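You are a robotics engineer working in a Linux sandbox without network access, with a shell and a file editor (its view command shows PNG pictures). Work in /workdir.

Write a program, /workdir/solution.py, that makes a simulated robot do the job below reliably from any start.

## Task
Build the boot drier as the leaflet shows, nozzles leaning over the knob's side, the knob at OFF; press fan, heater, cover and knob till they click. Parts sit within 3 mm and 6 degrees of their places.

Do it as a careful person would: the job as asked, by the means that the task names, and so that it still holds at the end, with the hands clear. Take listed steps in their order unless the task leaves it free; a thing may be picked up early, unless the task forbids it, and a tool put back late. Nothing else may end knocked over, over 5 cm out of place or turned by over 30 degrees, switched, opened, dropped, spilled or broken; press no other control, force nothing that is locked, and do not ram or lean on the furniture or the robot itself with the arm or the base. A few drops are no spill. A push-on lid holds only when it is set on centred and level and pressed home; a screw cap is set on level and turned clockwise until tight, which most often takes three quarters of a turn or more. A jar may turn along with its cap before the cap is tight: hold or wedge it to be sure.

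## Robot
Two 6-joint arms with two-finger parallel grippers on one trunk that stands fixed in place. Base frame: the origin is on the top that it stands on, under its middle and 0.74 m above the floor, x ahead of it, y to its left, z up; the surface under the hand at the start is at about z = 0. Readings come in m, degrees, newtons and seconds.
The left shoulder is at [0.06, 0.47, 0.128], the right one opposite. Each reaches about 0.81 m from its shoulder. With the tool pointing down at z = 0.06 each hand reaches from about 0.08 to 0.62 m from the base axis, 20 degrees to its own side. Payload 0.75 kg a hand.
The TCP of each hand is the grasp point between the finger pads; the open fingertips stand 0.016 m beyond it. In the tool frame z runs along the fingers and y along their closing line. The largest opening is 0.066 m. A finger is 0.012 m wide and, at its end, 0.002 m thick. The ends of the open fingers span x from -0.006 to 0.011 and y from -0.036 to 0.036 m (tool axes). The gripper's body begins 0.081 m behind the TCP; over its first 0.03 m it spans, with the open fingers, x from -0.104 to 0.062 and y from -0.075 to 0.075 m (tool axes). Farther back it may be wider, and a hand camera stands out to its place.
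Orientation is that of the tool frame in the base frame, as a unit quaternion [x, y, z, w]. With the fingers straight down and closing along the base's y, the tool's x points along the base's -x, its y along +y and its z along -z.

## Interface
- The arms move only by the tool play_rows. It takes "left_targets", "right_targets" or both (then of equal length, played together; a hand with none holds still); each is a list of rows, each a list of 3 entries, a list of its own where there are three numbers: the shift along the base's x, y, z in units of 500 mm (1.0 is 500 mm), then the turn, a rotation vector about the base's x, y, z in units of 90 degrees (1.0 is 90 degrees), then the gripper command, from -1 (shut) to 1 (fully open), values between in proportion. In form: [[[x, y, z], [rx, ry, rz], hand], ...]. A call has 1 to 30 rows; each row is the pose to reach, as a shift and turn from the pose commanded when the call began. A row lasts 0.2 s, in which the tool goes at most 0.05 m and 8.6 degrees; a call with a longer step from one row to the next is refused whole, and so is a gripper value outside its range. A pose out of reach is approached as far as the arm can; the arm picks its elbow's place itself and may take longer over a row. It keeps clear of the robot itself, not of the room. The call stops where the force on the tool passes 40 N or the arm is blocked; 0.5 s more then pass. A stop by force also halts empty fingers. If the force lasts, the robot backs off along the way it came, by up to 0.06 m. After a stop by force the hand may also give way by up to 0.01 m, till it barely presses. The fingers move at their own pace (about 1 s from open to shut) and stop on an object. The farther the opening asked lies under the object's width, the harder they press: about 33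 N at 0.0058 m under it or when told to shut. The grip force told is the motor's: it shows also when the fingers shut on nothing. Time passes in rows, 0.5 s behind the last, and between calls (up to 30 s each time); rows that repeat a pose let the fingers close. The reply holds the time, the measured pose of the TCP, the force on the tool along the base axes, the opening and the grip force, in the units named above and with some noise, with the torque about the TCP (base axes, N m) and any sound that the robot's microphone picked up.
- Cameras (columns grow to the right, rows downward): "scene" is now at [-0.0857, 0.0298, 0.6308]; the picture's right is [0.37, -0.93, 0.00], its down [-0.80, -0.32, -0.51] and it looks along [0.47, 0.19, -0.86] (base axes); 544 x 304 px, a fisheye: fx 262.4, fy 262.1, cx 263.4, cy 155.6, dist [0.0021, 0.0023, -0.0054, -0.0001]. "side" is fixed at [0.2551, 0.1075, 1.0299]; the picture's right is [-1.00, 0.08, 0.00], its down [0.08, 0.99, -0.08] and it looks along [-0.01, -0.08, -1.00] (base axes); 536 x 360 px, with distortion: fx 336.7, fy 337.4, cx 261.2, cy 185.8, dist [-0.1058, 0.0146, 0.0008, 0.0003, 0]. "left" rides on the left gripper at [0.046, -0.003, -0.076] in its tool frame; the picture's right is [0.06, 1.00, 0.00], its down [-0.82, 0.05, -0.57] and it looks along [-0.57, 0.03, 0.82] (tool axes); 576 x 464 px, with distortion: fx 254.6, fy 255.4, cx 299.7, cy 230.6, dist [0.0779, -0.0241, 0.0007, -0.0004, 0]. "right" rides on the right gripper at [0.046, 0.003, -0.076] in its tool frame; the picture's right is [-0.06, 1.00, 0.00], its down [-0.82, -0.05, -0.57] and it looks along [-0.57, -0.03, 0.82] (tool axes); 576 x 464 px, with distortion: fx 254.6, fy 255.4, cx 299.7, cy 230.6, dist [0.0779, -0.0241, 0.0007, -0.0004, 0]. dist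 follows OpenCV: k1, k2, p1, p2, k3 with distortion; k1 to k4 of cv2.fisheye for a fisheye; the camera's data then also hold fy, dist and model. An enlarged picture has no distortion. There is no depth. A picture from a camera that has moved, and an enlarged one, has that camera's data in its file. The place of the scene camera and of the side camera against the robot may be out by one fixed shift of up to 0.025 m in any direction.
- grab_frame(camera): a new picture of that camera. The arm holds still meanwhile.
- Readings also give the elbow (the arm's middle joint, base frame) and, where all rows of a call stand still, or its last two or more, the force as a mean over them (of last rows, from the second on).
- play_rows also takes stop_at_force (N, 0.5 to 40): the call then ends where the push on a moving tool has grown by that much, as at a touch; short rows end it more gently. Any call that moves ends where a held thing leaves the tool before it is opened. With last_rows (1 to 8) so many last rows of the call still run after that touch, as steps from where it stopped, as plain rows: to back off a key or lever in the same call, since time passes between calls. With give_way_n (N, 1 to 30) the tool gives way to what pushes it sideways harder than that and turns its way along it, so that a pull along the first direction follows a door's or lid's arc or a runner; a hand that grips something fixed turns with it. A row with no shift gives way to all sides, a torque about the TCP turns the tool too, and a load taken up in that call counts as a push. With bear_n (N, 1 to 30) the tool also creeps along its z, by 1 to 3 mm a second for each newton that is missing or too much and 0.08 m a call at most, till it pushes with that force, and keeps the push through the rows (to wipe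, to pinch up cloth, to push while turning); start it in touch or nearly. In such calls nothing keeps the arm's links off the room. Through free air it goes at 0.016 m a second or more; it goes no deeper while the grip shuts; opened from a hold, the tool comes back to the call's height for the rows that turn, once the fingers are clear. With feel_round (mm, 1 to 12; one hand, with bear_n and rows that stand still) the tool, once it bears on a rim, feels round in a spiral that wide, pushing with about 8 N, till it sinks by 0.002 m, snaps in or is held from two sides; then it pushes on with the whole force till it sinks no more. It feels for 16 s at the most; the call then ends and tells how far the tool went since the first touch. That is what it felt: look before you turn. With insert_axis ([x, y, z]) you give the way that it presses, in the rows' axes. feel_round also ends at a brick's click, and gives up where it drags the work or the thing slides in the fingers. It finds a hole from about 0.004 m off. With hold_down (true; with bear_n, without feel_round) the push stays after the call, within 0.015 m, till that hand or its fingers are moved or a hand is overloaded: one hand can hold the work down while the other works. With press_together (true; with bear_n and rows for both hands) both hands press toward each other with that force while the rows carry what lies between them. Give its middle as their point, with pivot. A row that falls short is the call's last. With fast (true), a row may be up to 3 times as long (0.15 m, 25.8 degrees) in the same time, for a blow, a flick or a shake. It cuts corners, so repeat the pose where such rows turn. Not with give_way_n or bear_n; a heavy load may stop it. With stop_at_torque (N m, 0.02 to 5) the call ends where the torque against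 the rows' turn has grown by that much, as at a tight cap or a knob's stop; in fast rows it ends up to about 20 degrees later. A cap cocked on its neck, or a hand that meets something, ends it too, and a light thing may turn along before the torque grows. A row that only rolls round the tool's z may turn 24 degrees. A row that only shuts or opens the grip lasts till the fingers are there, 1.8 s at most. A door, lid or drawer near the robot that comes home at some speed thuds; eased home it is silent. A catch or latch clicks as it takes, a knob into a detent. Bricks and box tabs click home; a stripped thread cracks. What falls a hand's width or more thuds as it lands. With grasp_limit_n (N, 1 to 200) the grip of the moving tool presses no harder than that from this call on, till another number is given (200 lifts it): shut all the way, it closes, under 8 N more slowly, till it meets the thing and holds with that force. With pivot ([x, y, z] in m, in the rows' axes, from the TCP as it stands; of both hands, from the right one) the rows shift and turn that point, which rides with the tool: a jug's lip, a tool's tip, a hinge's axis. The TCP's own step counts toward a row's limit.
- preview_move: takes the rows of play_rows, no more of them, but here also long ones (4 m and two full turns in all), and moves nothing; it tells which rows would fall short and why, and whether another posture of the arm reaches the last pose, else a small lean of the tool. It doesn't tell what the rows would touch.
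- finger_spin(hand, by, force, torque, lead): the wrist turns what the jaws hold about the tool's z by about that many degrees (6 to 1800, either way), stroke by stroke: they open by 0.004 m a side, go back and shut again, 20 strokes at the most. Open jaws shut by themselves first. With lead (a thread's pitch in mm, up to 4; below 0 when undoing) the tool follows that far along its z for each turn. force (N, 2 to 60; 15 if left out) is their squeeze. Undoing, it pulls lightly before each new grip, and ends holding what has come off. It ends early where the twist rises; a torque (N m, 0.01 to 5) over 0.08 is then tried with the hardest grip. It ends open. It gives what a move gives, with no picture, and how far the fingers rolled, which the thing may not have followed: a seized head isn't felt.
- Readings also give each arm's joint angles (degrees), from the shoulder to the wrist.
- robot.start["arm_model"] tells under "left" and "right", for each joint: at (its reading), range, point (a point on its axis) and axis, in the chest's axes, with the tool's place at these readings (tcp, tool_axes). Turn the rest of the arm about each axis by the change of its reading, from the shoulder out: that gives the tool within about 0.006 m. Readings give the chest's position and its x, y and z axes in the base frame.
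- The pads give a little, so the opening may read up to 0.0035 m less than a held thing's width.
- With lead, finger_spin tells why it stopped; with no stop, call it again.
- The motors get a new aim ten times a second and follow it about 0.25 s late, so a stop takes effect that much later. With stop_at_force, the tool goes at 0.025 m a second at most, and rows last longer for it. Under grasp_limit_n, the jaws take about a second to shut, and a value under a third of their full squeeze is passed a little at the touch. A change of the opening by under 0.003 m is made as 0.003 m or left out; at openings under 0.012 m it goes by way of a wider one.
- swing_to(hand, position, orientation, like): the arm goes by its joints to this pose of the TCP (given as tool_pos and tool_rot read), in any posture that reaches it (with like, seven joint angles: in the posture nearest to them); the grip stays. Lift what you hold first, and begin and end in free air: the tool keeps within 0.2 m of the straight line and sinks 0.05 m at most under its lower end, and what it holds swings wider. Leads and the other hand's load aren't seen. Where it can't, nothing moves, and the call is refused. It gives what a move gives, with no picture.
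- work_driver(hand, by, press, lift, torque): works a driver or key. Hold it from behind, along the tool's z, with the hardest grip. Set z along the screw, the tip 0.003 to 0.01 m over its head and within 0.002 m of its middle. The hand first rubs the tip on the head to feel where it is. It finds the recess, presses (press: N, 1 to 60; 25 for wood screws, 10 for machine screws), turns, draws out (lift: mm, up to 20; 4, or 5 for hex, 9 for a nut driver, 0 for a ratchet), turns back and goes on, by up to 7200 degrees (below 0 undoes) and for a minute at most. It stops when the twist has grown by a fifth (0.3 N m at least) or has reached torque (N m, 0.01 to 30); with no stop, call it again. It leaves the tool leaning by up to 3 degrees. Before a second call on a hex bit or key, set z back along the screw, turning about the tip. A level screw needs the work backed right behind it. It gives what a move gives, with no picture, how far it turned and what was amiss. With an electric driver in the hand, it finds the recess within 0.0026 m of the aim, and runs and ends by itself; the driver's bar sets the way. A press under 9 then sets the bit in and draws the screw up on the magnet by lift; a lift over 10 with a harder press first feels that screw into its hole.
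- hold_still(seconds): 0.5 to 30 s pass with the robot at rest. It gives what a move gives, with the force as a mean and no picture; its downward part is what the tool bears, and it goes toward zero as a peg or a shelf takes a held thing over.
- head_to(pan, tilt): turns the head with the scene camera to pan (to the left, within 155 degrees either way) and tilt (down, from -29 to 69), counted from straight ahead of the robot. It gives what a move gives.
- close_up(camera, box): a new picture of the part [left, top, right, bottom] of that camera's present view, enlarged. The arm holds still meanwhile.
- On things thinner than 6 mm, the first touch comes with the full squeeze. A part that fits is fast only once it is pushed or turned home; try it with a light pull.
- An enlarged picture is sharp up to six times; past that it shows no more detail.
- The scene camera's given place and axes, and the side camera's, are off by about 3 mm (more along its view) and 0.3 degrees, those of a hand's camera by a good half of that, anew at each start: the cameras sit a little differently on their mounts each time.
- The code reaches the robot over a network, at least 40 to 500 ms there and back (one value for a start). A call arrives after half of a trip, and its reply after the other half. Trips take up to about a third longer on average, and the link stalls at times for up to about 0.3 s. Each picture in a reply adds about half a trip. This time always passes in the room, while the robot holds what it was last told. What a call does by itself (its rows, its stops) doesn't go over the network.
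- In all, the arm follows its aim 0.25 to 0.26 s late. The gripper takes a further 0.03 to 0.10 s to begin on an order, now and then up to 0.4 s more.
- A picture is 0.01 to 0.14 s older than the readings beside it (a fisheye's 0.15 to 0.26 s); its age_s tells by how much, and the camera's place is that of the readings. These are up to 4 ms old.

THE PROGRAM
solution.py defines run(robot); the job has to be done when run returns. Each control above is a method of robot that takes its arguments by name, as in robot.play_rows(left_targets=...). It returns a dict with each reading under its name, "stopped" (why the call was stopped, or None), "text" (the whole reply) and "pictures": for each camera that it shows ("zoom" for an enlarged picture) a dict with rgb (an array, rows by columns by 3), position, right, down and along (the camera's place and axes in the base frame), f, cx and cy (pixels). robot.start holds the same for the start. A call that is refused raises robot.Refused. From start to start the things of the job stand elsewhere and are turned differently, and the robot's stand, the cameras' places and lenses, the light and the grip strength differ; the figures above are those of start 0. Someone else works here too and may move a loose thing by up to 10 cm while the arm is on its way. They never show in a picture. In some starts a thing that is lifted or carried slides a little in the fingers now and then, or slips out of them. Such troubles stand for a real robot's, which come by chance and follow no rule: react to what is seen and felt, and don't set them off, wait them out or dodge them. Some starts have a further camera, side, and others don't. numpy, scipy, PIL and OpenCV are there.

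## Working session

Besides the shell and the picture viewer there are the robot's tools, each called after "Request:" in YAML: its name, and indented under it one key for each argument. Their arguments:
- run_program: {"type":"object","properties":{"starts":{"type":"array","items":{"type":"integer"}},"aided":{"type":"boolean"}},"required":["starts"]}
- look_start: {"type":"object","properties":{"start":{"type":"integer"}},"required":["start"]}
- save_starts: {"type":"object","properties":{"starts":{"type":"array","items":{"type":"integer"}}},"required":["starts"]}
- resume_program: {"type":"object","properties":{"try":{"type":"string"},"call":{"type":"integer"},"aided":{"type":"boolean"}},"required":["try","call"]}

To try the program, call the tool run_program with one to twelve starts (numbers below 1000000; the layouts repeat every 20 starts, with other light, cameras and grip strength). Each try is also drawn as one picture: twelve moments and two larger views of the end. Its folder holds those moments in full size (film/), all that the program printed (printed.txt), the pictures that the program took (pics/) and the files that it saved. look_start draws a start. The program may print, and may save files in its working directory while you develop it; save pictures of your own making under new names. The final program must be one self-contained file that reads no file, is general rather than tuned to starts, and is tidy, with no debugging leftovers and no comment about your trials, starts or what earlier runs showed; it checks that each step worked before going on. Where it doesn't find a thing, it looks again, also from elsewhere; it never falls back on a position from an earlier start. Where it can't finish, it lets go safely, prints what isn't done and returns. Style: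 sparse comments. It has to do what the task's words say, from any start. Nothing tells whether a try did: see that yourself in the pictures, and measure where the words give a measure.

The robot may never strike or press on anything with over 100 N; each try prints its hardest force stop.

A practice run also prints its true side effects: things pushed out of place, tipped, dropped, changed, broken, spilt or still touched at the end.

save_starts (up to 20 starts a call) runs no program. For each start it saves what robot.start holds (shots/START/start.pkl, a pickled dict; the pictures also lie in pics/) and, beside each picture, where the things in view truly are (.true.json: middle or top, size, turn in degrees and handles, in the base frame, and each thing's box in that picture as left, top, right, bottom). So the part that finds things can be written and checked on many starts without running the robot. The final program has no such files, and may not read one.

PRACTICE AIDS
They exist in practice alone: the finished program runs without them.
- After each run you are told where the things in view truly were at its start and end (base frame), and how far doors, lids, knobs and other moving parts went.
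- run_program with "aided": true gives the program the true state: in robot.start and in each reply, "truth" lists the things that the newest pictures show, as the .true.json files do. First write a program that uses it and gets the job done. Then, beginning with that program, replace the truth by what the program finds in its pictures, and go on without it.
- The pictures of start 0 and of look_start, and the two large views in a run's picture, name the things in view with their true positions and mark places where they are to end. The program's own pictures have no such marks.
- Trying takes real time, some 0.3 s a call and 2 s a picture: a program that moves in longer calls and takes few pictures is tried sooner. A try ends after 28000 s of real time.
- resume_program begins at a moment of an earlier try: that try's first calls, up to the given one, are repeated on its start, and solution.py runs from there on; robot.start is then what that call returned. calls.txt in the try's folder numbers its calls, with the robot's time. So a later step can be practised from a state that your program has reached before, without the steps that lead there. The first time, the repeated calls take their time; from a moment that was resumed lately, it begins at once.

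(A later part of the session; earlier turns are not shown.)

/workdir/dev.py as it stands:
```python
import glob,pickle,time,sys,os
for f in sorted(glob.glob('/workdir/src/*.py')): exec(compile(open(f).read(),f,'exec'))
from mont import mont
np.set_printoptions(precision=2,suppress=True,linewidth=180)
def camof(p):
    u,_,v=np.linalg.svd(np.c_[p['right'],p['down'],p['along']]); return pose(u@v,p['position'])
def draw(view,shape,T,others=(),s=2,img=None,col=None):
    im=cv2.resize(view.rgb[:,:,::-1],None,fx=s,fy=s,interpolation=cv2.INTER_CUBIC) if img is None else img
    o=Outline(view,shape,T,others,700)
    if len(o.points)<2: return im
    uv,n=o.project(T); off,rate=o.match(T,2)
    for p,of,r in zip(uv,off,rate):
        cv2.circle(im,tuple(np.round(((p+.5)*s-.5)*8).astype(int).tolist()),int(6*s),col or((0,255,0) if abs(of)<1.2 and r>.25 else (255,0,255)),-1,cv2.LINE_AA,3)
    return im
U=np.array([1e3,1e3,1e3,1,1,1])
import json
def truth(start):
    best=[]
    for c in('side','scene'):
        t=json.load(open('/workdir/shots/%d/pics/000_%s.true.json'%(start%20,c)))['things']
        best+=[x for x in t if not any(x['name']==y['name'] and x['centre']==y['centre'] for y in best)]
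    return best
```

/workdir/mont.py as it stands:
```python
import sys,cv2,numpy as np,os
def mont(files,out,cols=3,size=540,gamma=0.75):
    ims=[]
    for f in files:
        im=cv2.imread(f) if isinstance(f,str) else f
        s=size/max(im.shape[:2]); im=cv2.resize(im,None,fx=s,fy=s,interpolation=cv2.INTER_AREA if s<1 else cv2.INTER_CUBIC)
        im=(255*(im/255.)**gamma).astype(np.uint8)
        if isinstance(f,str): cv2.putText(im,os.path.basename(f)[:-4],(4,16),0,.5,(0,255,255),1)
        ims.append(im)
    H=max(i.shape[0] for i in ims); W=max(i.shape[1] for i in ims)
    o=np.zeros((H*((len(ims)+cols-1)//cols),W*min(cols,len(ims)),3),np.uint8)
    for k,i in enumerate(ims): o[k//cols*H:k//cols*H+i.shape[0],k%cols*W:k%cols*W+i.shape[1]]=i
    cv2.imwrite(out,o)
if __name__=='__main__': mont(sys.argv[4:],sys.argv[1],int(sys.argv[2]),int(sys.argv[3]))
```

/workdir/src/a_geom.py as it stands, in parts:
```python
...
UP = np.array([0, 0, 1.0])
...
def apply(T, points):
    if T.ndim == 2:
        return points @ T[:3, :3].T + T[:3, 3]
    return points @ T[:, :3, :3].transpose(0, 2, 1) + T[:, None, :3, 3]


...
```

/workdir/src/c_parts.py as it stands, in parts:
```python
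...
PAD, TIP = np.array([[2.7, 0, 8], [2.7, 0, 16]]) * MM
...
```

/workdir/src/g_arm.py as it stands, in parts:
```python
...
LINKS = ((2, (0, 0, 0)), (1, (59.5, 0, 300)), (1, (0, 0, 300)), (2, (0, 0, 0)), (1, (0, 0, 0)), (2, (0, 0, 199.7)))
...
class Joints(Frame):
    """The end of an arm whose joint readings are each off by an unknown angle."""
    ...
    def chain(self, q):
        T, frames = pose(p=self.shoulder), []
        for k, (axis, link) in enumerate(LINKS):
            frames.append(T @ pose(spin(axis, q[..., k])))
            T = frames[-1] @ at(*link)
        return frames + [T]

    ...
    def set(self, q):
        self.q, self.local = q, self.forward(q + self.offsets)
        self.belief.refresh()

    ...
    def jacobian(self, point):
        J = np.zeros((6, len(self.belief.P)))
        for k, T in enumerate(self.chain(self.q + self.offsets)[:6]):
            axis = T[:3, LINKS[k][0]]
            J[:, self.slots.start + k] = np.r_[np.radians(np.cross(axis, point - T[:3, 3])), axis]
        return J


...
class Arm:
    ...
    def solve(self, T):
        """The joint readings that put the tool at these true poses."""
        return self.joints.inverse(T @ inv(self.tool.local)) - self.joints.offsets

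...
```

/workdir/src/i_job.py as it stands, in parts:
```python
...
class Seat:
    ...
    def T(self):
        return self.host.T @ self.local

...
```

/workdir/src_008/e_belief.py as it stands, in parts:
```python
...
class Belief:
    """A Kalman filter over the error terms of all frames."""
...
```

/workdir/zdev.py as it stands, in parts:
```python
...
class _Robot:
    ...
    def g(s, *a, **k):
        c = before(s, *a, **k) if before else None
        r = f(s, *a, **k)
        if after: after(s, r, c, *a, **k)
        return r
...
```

View /workdir/v/m.png

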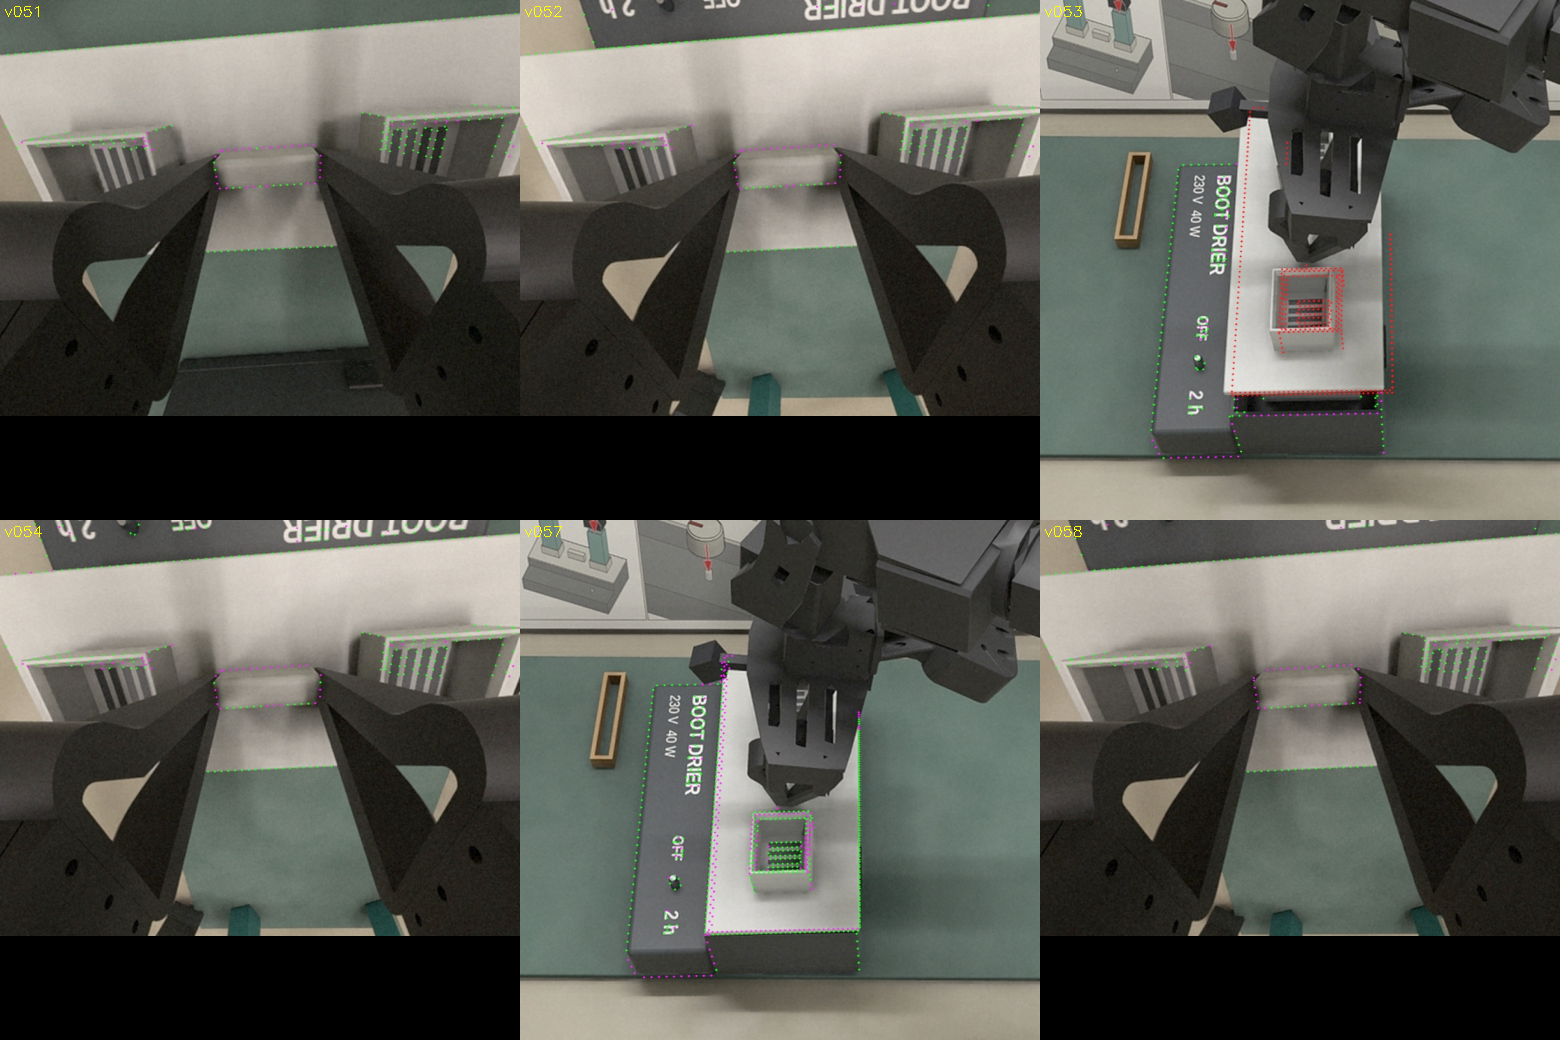

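```bash
cd /workdir && cat > s1.py <<'E'
import numpy as np,sys
np.set_printoptions(precision=2,suppress=True,linewidth=200)
D=np.loadtxt(sys.argv[1]); side=int(sys.argv[2]); j=int(sys.argv[3])
D=D[D[:,0]==side]
for r in D[:60]:
    way,err,trav,pred,q,q0=r[1:7],r[7:13],r[13],r[14:20],r[20:26],r[26:32]
    print(' | '.join('q%d %6.1f dq %6.2f way %2d err %5.2f pred %5.2f'%(k+1,q[k],q[k]-q0[k],way[k],err[k],pred[k]) for k in (j,j+1)))
E
python3 s1.py runs/014_start3/slack.txt -1 1
```

```text
q2  -36.7 dq -42.43 way -1 err -0.69 pred -0.95 | q3  112.0 dq  37.50 way  1 err -0.04 pred -0.03
q2   -5.5 dq  31.27 way  1 err -0.19 pred  0.15 | q3  101.7 dq -10.29 way -1 err -1.04 pred -0.47
q2    5.9 dq  11.35 way  1 err -0.31 pred -0.10 | q3   88.0 dq -13.56 way -1 err -0.68 pred -0.81
q2    3.5 dq  -2.54 way -1 err -1.35 pred -0.95 | q3   91.5 dq   3.67 way  1 err -0.22 pred -0.23
q2   21.1 dq  17.61 way  1 err -0.20 pred -0.37 | q3   90.4 dq  -1.12 way -1 err -0.80 pred -0.73
q2   23.6 dq   2.39 way  1 err -0.38 pred -0.26 | q3   91.9 dq   1.68 way  1 err  0.12 pred -0.26
q2   25.0 dq   1.29 way  1 err -0.58 pred -0.35 | q3   93.2 dq   1.38 way  1 err  0.23 pred  0.06
q2   24.9 dq  -0.07 way  0 err -0.80 pred -0.88 | q3   93.4 dq   0.27 way  1 err  0.27 pred  0.14
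q2   24.9 dq  -0.02 way  1 err -0.36 pred -0.45 | q3   93.4 dq   0.02 way  1 err  0.30 pred  0.18
q2   24.9 dq  -0.02 way  1 err -0.31 pred -0.42 | q3   93.5 dq   0.07 way  1 err  0.26 pred  0.21
q2   22.8 dq  -1.61 way -1 err -2.11 pred -1.25 | q3   90.8 dq  -2.20 way -1 err -0.79 pred -0.51
q2   42.3 dq  19.54 way  1 err -0.47 pred -0.41 | q3   47.0 dq -43.78 way  1 err -0.20 pred  0.20
q2   44.8 dq   2.98 way  1 err -0.56 pred -0.45 | q3   45.3 dq  -2.59 way -1 err -1.00 pred -0.89
q2   43.4 dq  -0.98 way -1 err -2.38 pred -1.76 | q3   50.0 dq   3.96 way  1 err -0.36 pred -0.07
q2   43.2 dq   0.16 way -1 err -2.44 pred -2.10 | q3   49.4 dq  -1.22 way -1 err -0.48 pred -1.05
q2   44.6 dq   1.73 way  1 err -0.51 pred -0.70 | q3   46.4 dq  -3.49 way -1 err -0.93 pred -0.85
q2   43.4 dq  -0.24 way  1 err -0.48 pred -0.62 | q3   44.1 dq  -6.22 way -1 err -1.16 pred -0.87
q2   -1.1 dq -44.51 way  1 err  0.00 pred -0.57 | q3  109.3 dq  65.41 way  1 err -0.25 pred -0.22
q2    1.1 dq   2.28 way  1 err -0.23 pred -0.31 | q3  113.3 dq   3.96 way  1 err -0.06 pred -0.24
q2    1.2 dq   0.06 way  1 err -0.23 pred -0.25 | q3  113.7 dq   0.36 way  1 err -0.28 pred -0.10
q2    1.2 dq   0.01 way  0 err -1.05 pred -1.06 | q3  113.3 dq  -0.41 way -1 err -0.70 pred -0.93
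q2    2.6 dq   1.55 way  1 err -0.32 pred -0.24 | q3  114.8 dq   1.49 way  1 err  0.06 pred -0.14
q2    2.6 dq   0.21 way  1 err -0.11 pred -0.27 | q3  115.3 dq   0.39 way  1 err -0.11 pred -0.08
q2    2.6 dq  -0.00 way  1 err -0.06 pred -0.22 | q3  115.4 dq   0.03 way  0 err -0.48 pred -0.43
q2   -1.6 dq  -2.56 way -1 err -1.48 pred -1.84 | q3  110.5 dq  -3.55 way -1 err -0.92 pred -0.77
q2   39.0 dq  40.58 way  1 err -0.67 pred -0.14 | q3   39.8 dq -70.72 way -1 err -0.40 pred -0.83
q2   37.4 dq  -1.66 way -1 err -2.45 pred -1.88 | q3   44.8 dq   5.32 way  1 err -0.06 pred  0.10
q2   36.9 dq  -0.65 way -1 err -2.48 pred -2.27 | q3   46.4 dq   1.85 way  1 err -0.36 pred -0.02
q2   37.2 dq   0.32 way  1 err -0.76 pred -0.76 | q3   44.7 dq  -1.48 way -1 err -0.55 pred -0.82
q2   36.5 dq  -0.88 way -1 err -2.31 pred -2.36 | q3   46.6 dq   2.37 way  1 err -0.38 pred -0.12
q2   33.9 dq   0.81 way  1 err -0.36 pred -0.75 | q3   45.6 dq -10.40 way -1 err -0.46 pred -0.72
q2  -22.1 dq -56.00 way -1 err -0.92 pred -2.26 | q3  126.1 dq  80.74 way  1 err -0.12 pred -0.14
q2  -19.1 dq   2.94 way  1 err -0.10 pred -0.34 | q3  130.2 dq   4.11 way  1 err  0.08 pred -0.13
q2  -18.9 dq   0.26 way  1 err -0.18 pred -0.15 | q3  130.5 dq   0.29 way  1 err -0.04 pred  0.03
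q2  -17.8 dq   1.21 way  1 err -0.05 pred -0.17 | q3  132.4 dq   1.96 way  1 err  0.02 pred -0.00
q2  -17.4 dq   0.51 way  1 err -0.10 pred -0.13 | q3  132.7 dq   0.24 way  1 err  0.08 pred  0.00
q2  -21.8 dq  -2.74 way -1 err -1.19 pred -1.82 | q3  127.2 dq  -4.03 way -1 err -0.91 pred -0.45
q2   32.7 dq  54.62 way  1 err -0.82 pred -0.05 | q3   47.3 dq -79.89 way -1 err -0.06 pred -0.70
q2   31.9 dq  -0.85 way -1 err -2.38 pred -1.81 | q3   50.5 dq   3.46 way  1 err  0.26 pred  0.19
q2   31.3 dq  -0.73 way -1 err -2.46 pred -2.19 | q3   52.1 dq   1.86 way  1 err  0.33 pred  0.24
q2   31.2 dq  -0.31 way -1 err -2.53 pred -2.31 | q3   52.6 dq   0.92 way  1 err  0.14 pred  0.28
q2   30.8 dq  -0.52 way -1 err -2.23 pred -2.38 | q3   53.0 dq   0.66 way  1 err -0.19 pred  0.24
q2   31.1 dq   0.98 way  1 err -0.53 pred -0.71 | q3   48.7 dq -10.00 way -1 err -0.51 pred -0.49
q2  -38.1 dq -69.39 way -1 err -0.66 pred -2.31 | q3  111.9 dq  63.68 way  1 err  0.15 pred  0.12
```

```bash
cd /workdir && cat > s2.py <<'E'
from dev import *
J=Joints(Belief(),(0,0,0))
def arms(q):
    fr=J.chain(q); pts=[fr[2][:3,3],fr[3][:3,3],apply(fr[6],np.array([-0.01,0,-0.11]))]
    out=np.zeros((6,3))
    for k in range(6):
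        ax=fr[k][:3,LINKS[k][0]]
        for i,p in enumerate(pts):
            if k<[2,3,6][i]: out[k,i]=ax@np.cross(p-fr[k][:3,3],-UP)
    return out
for f in sorted(glob.glob('runs/01[2-4]*/slack.txt')):
  D=np.loadtxt(f)
  if D.ndim<2 or D.shape[1]<32: continue
  for side in (1,-1):
    R=D[D[:,0]==side]
    if len(R)<25: continue
    way,err,trav,pred,q,q0=R[:,1:7],R[:,7:13],R[:,13],R[:,14:20],R[:,20:26],R[:,26:32]
    A=np.array([arms(x) for x in q]); g=A@[1.0,1.0,1.6]*9.81
    print(f[5:15],side,len(R))
    for j in range(6):
        m=(way[:,j]!=0)&((q-q0)[:,j]*way[:,j]>0.08)
        if m.sum()<8: continue
        X=np.c_[np.ones(len(R)),way[:,j],g[:,j],way[:,j]*abs(g[:,j])][m]
        c=np.linalg.solve(X.T@X+np.diag([1e-3,1e-3,.3,.3]),X.T@err[m,j]); r=err[m,j]-X@c; sm=trav[m]<25
        print('  j%d n%d'%(j+1,m.sum()),np.round(c,3).tolist(),'g %.1f..%.1f'%(g[m,j].min(),g[m,j].max()),'res small %.2f big %.2f'%(r[sm].std(),r[~sm].std()),'old %.2f'%np.sqrt(((err-pred)[m,j][sm]**2).mean()))
E
python3 s2.py
```

```text
014_start0 1 57
  j1 n34 [-0.053, 0.041, 0.0, 0.0] g 0.0..0.0 res small 0.09 big 0.15 old 0.14
  j2 n55 [-0.008, 0.176, -0.077, 0.044] g 2.7..14.3 res small 0.10 big 0.13 old 0.27
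  j3 n55 [-0.041, 0.115, -0.065, 0.049] g 4.0..8.0 res small 0.16 big 0.15 old 0.21
  j4 n33 [-0.046, 0.128, -0.266, 0.125] g -0.1..0.5 res small 0.19 big 0.08 old 0.26
  j5 n53 [0.084, 0.205, -0.092, -0.048] g -1.2..0.4 res small 0.19 big 0.17 old 0.23
  j6 n37 [-0.01, 0.149, -0.021, 0.0] g -0.0..0.0 res small 0.21 big 0.21 old 0.27
014_start3 1 50
  j1 n35 [-0.029, 0.159, 0.0, 0.0] g 0.0..0.0 res small 0.06 big 0.11 old 0.08
  j2 n47 [-0.029, 0.166, -0.073, 0.04] g 2.7..15.9 res small 0.12 big 0.16 old 0.22
  j3 n45 [0.249, 1.005, -0.097, -0.086] g 6.2..8.1 res small 0.14 big 0.18 old 0.18
  j4 n33 [-0.032, 0.106, -0.06, 0.143] g -0.1..0.1 res small 0.12 big 0.09 old 0.10
  j5 n45 [-0.058, 0.197, 0.188, -0.007] g -0.2..0.5 res small 0.15 big 0.14 old 0.19
  j6 n36 [0.01, 0.118, -0.002, -0.001] g -0.0..0.0 res small 0.11 big 0.13 old 0.16
014_start3 -1 44
  j1 n26 [0.0, 0.159, 0.0, 0.0] g 0.0..0.0 res small 0.08 big 0.11 old 0.09
  j2 n35 [-0.011, 0.241, -0.092, 0.042] g 2.7..16.6 res small 0.11 big 0.15 old 0.34
  j3 n40 [-0.646, 2.191, 0.034, -0.239] g 6.7..8.2 res small 0.20 big 0.25 old 0.25
  j4 n28 [-0.005, 0.032, -0.247, 0.299] g -0.6..0.2 res small 0.17 big 0.12 old 0.23
  j5 n39 [-0.001, 0.222, -0.224, -0.179] g -0.1..0.8 res small 0.18 big 0.26 old 0.21
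  j6 n32 [-0.058, 0.161, -0.014, 0.002] g -0.0..0.0 res small 0.17 big 0.14 old 0.24
```

```bash
cd /workdir && cat > s3.py <<'E'
from dev import *
J=Joints(Belief(),(0,0,0))
def grav(q):
    fr=J.chain(q); pts=[fr[2][:3,3],fr[3][:3,3],apply(fr[6],np.array([0,0,-0.11]))]
    return np.array([sum(m*fr[k][:3,LINKS[k][0]]@np.cross(p-fr[k][:3,3],-UP) for p,m,last in zip(pts,(10,10,16),(2,3,6)) if k<last) for k in range(6)])
data=[]
for f in sorted(glob.glob('runs/0*/slack.txt')):
  D=np.loadtxt(f)
  if D.ndim<2 or D.shape[1]<32: continue
  for side in (1,-1):
    R=D[D[:,0]==side]
    if len(R)>15: data.append((R,np.array([grav(q) for q in R[:,20:26]])))
def ev(walk=0.003,noise=.12,base=.015,clip=.5,show=False):
  E=[];O=[];Q=[]
  for R,G in data:
    mean=np.c_[np.zeros(6),[.14,.2,.13,.12,.18,.15],[0,-.08,-.07,-.2,-.12,0],[0,.042,.045,.1,.03,0]]
    sd=np.c_[np.full(6,.08),np.full(6,.06),[0,.015,.02,.1,.1,0],[0,.008,.012,.05,.03,0]]
    P=np.array([np.diag(s**2) for s in sd])
    for r,g in zip(R,G):
        way,err,trav,pred,q,q0=r[1:7],r[7:13],r[13],r[14:20],r[20:26],r[26:32]
        H=np.c_[np.ones(6),way,g,way*abs(g)]; p=(H*mean).sum(1)
        J.set(q); Jc=J.jacobian(apply(J.T,TIP))[:3]*1e3
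        mv=(way!=0)&((q-q0)*way>0.08)
        if trav<25 and mv[[1,2]].all(): E.append(Jc@((err-p)*mv)); O.append(Jc@((err-pred)*mv)); Q.append((err-p)*mv)
        P[:,0,0]+=base**2+min(walk*trav,.1)**2
        PH=np.einsum('jab,jb->ja',P,H); gain=PH/((H*PH).sum(1)+(noise if trav<25 else .2)**2)[:,None]*(way!=0)[:,None]
        mean+=gain*np.clip(err-p,-clip,clip)[:,None]; P-=gain[:,:,None]*PH[:,None]
  if show: print(np.corrcoef(np.array(Q).T),np.array(Q).std(0),len(E))
  return np.sqrt((np.array(E)**2).mean(0)),np.sqrt((np.array(O)**2).mean(0))
print(ev(show=True))
for w in (0,.001,.003,.01):
  for b in (0,.015,.04): print(w,b,ev(w,base=b)[0])
E
python3 s3.py
```

```text
[[ 1.    0.06 -0.07  0.05  0.15  0.09]
 [ 0.06  1.   -0.49 -0.06  0.24  0.15]
 [-0.07 -0.49  1.   -0.09 -0.59 -0.03]
 [ 0.05 -0.06 -0.09  1.    0.17 -0.7 ]
 [ 0.15  0.24 -0.59  0.17  1.   -0.06]
 [ 0.09  0.15 -0.03 -0.7  -0.06  1.  ]] [0.07 0.13 0.19 0.14 0.2  0.14] 88
(array([0.57, 0.65, 0.98]), array([0.68, 0.78, 2.46]))
0 0 [0.58 0.65 0.93]
0 0.015 [0.56 0.63 0.94]
0 0.04 [0.57 0.64 1.  ]
0.001 0 [0.57 0.64 0.97]
0.001 0.015 [0.57 0.65 0.98]
0.001 0.04 [0.58 0.66 1.01]
0.003 0 [0.57 0.65 0.98]
0.003 0.015 [0.57 0.65 0.98]
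0.003 0.04 [0.58 0.66 1.01]
0.01 0 [0.58 0.66 1.01]
0.01 0.015 [0.58 0.66 1.01]
0.01 0.04 [0.59 0.67 1.03]
```

View /workdir/v/leaf.png

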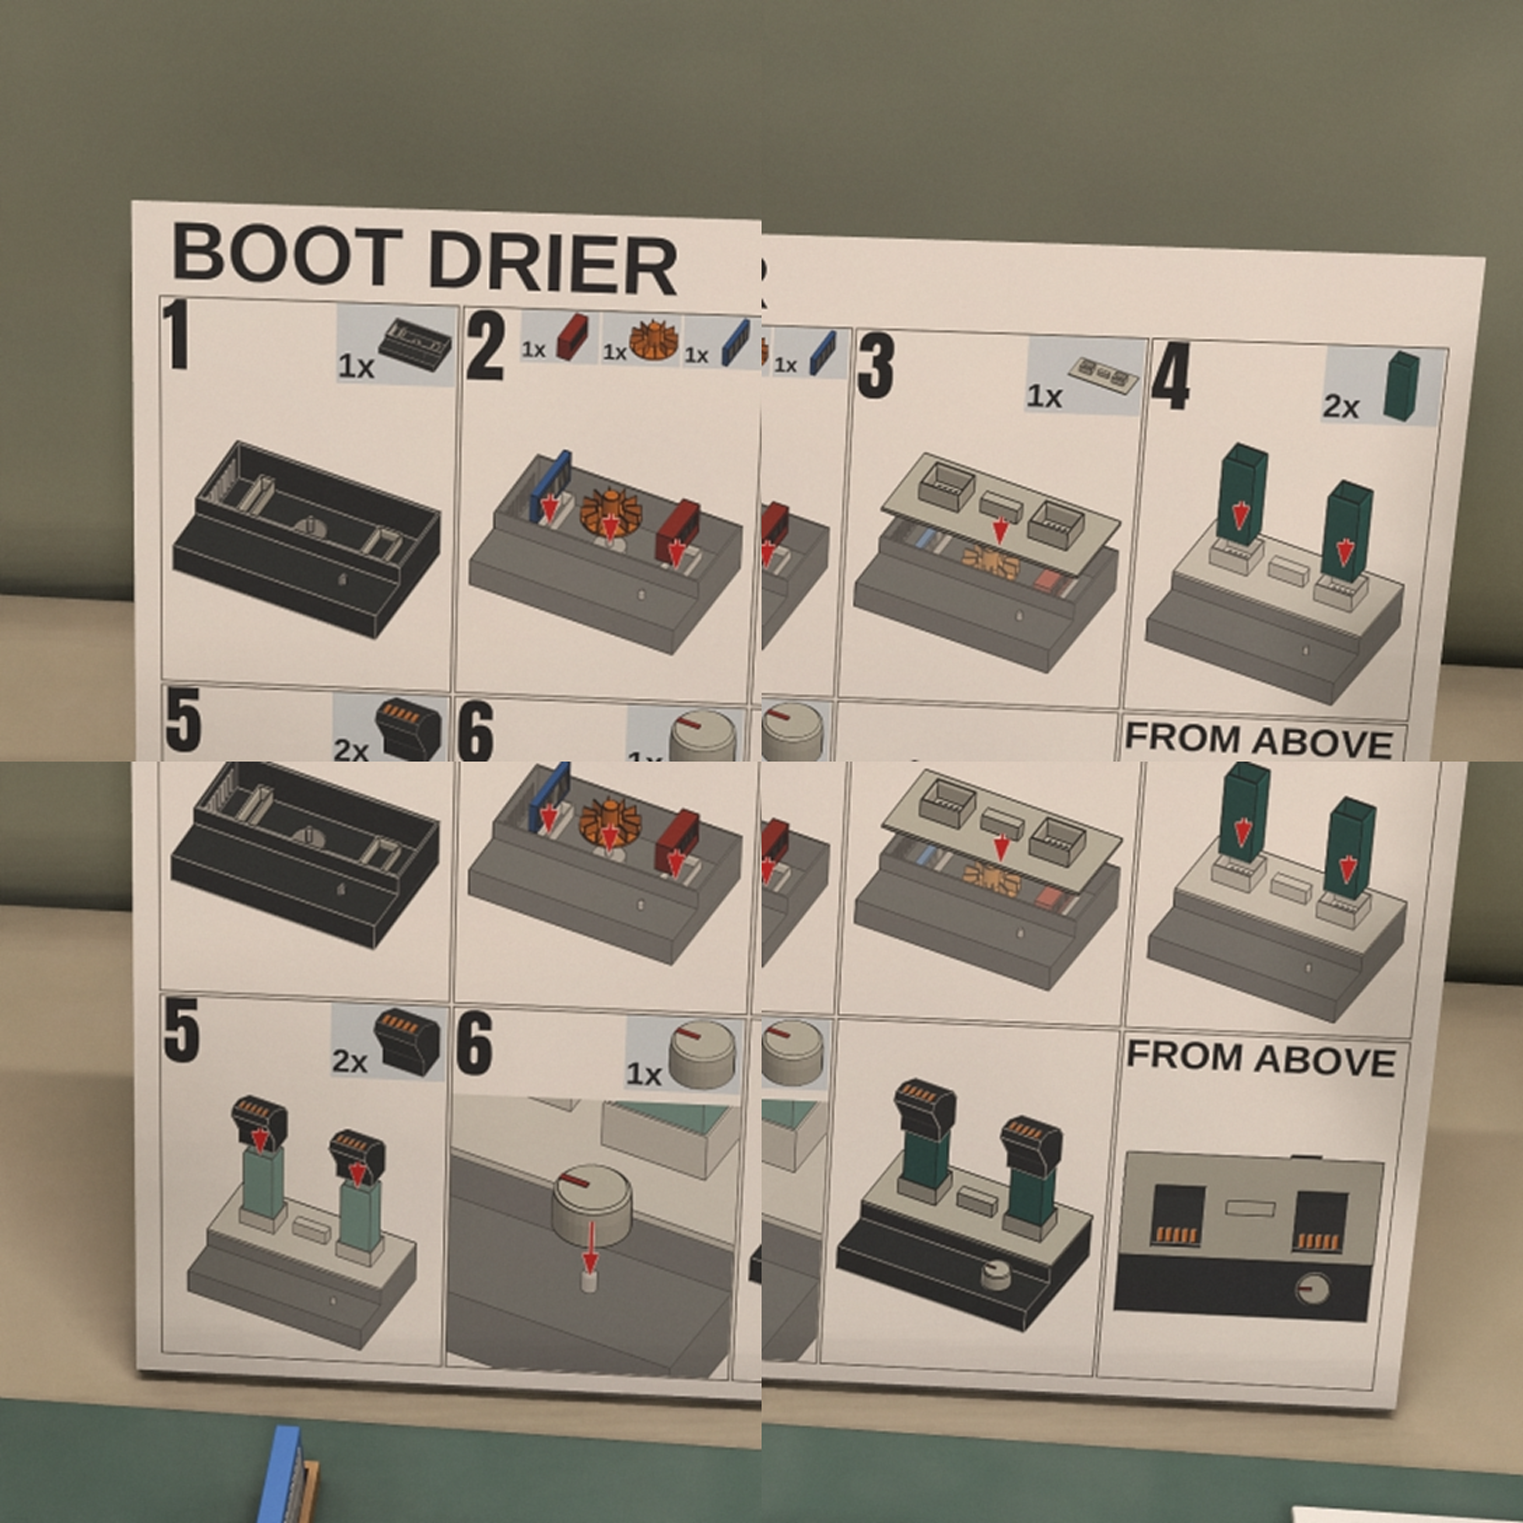

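```bash
cd /workdir && cat runs/014_start3/printed.txt | tail -20 | cut -c1-300; sed -n 1,12p runs/014_start3/calls.txt | cut -c1-150
```

```text
Trouble: the tube isn't where it was
Trouble: the tube isn't where it was
Trouble: the tube isn't where it was
Trouble: the tube isn't where it was
Trouble: the tube isn't where it was
Not done: gave up
fil fan* hea* cov* tub tub calls 372 pics 119 sim 808 real 771
1 1.2 s swing_to
2 8.2 s play_rows
3 9.4 s play_rows
4 10.7 s swing_to
5 16.6 s play_rows
6 18.4 s head_to
7 20.1 s hold_still
8 20.6 s grab_frame
9 21.4 s close_up
10 22.1 s close_up
11 25.4 s close_up
12 27.9 s close_up
```

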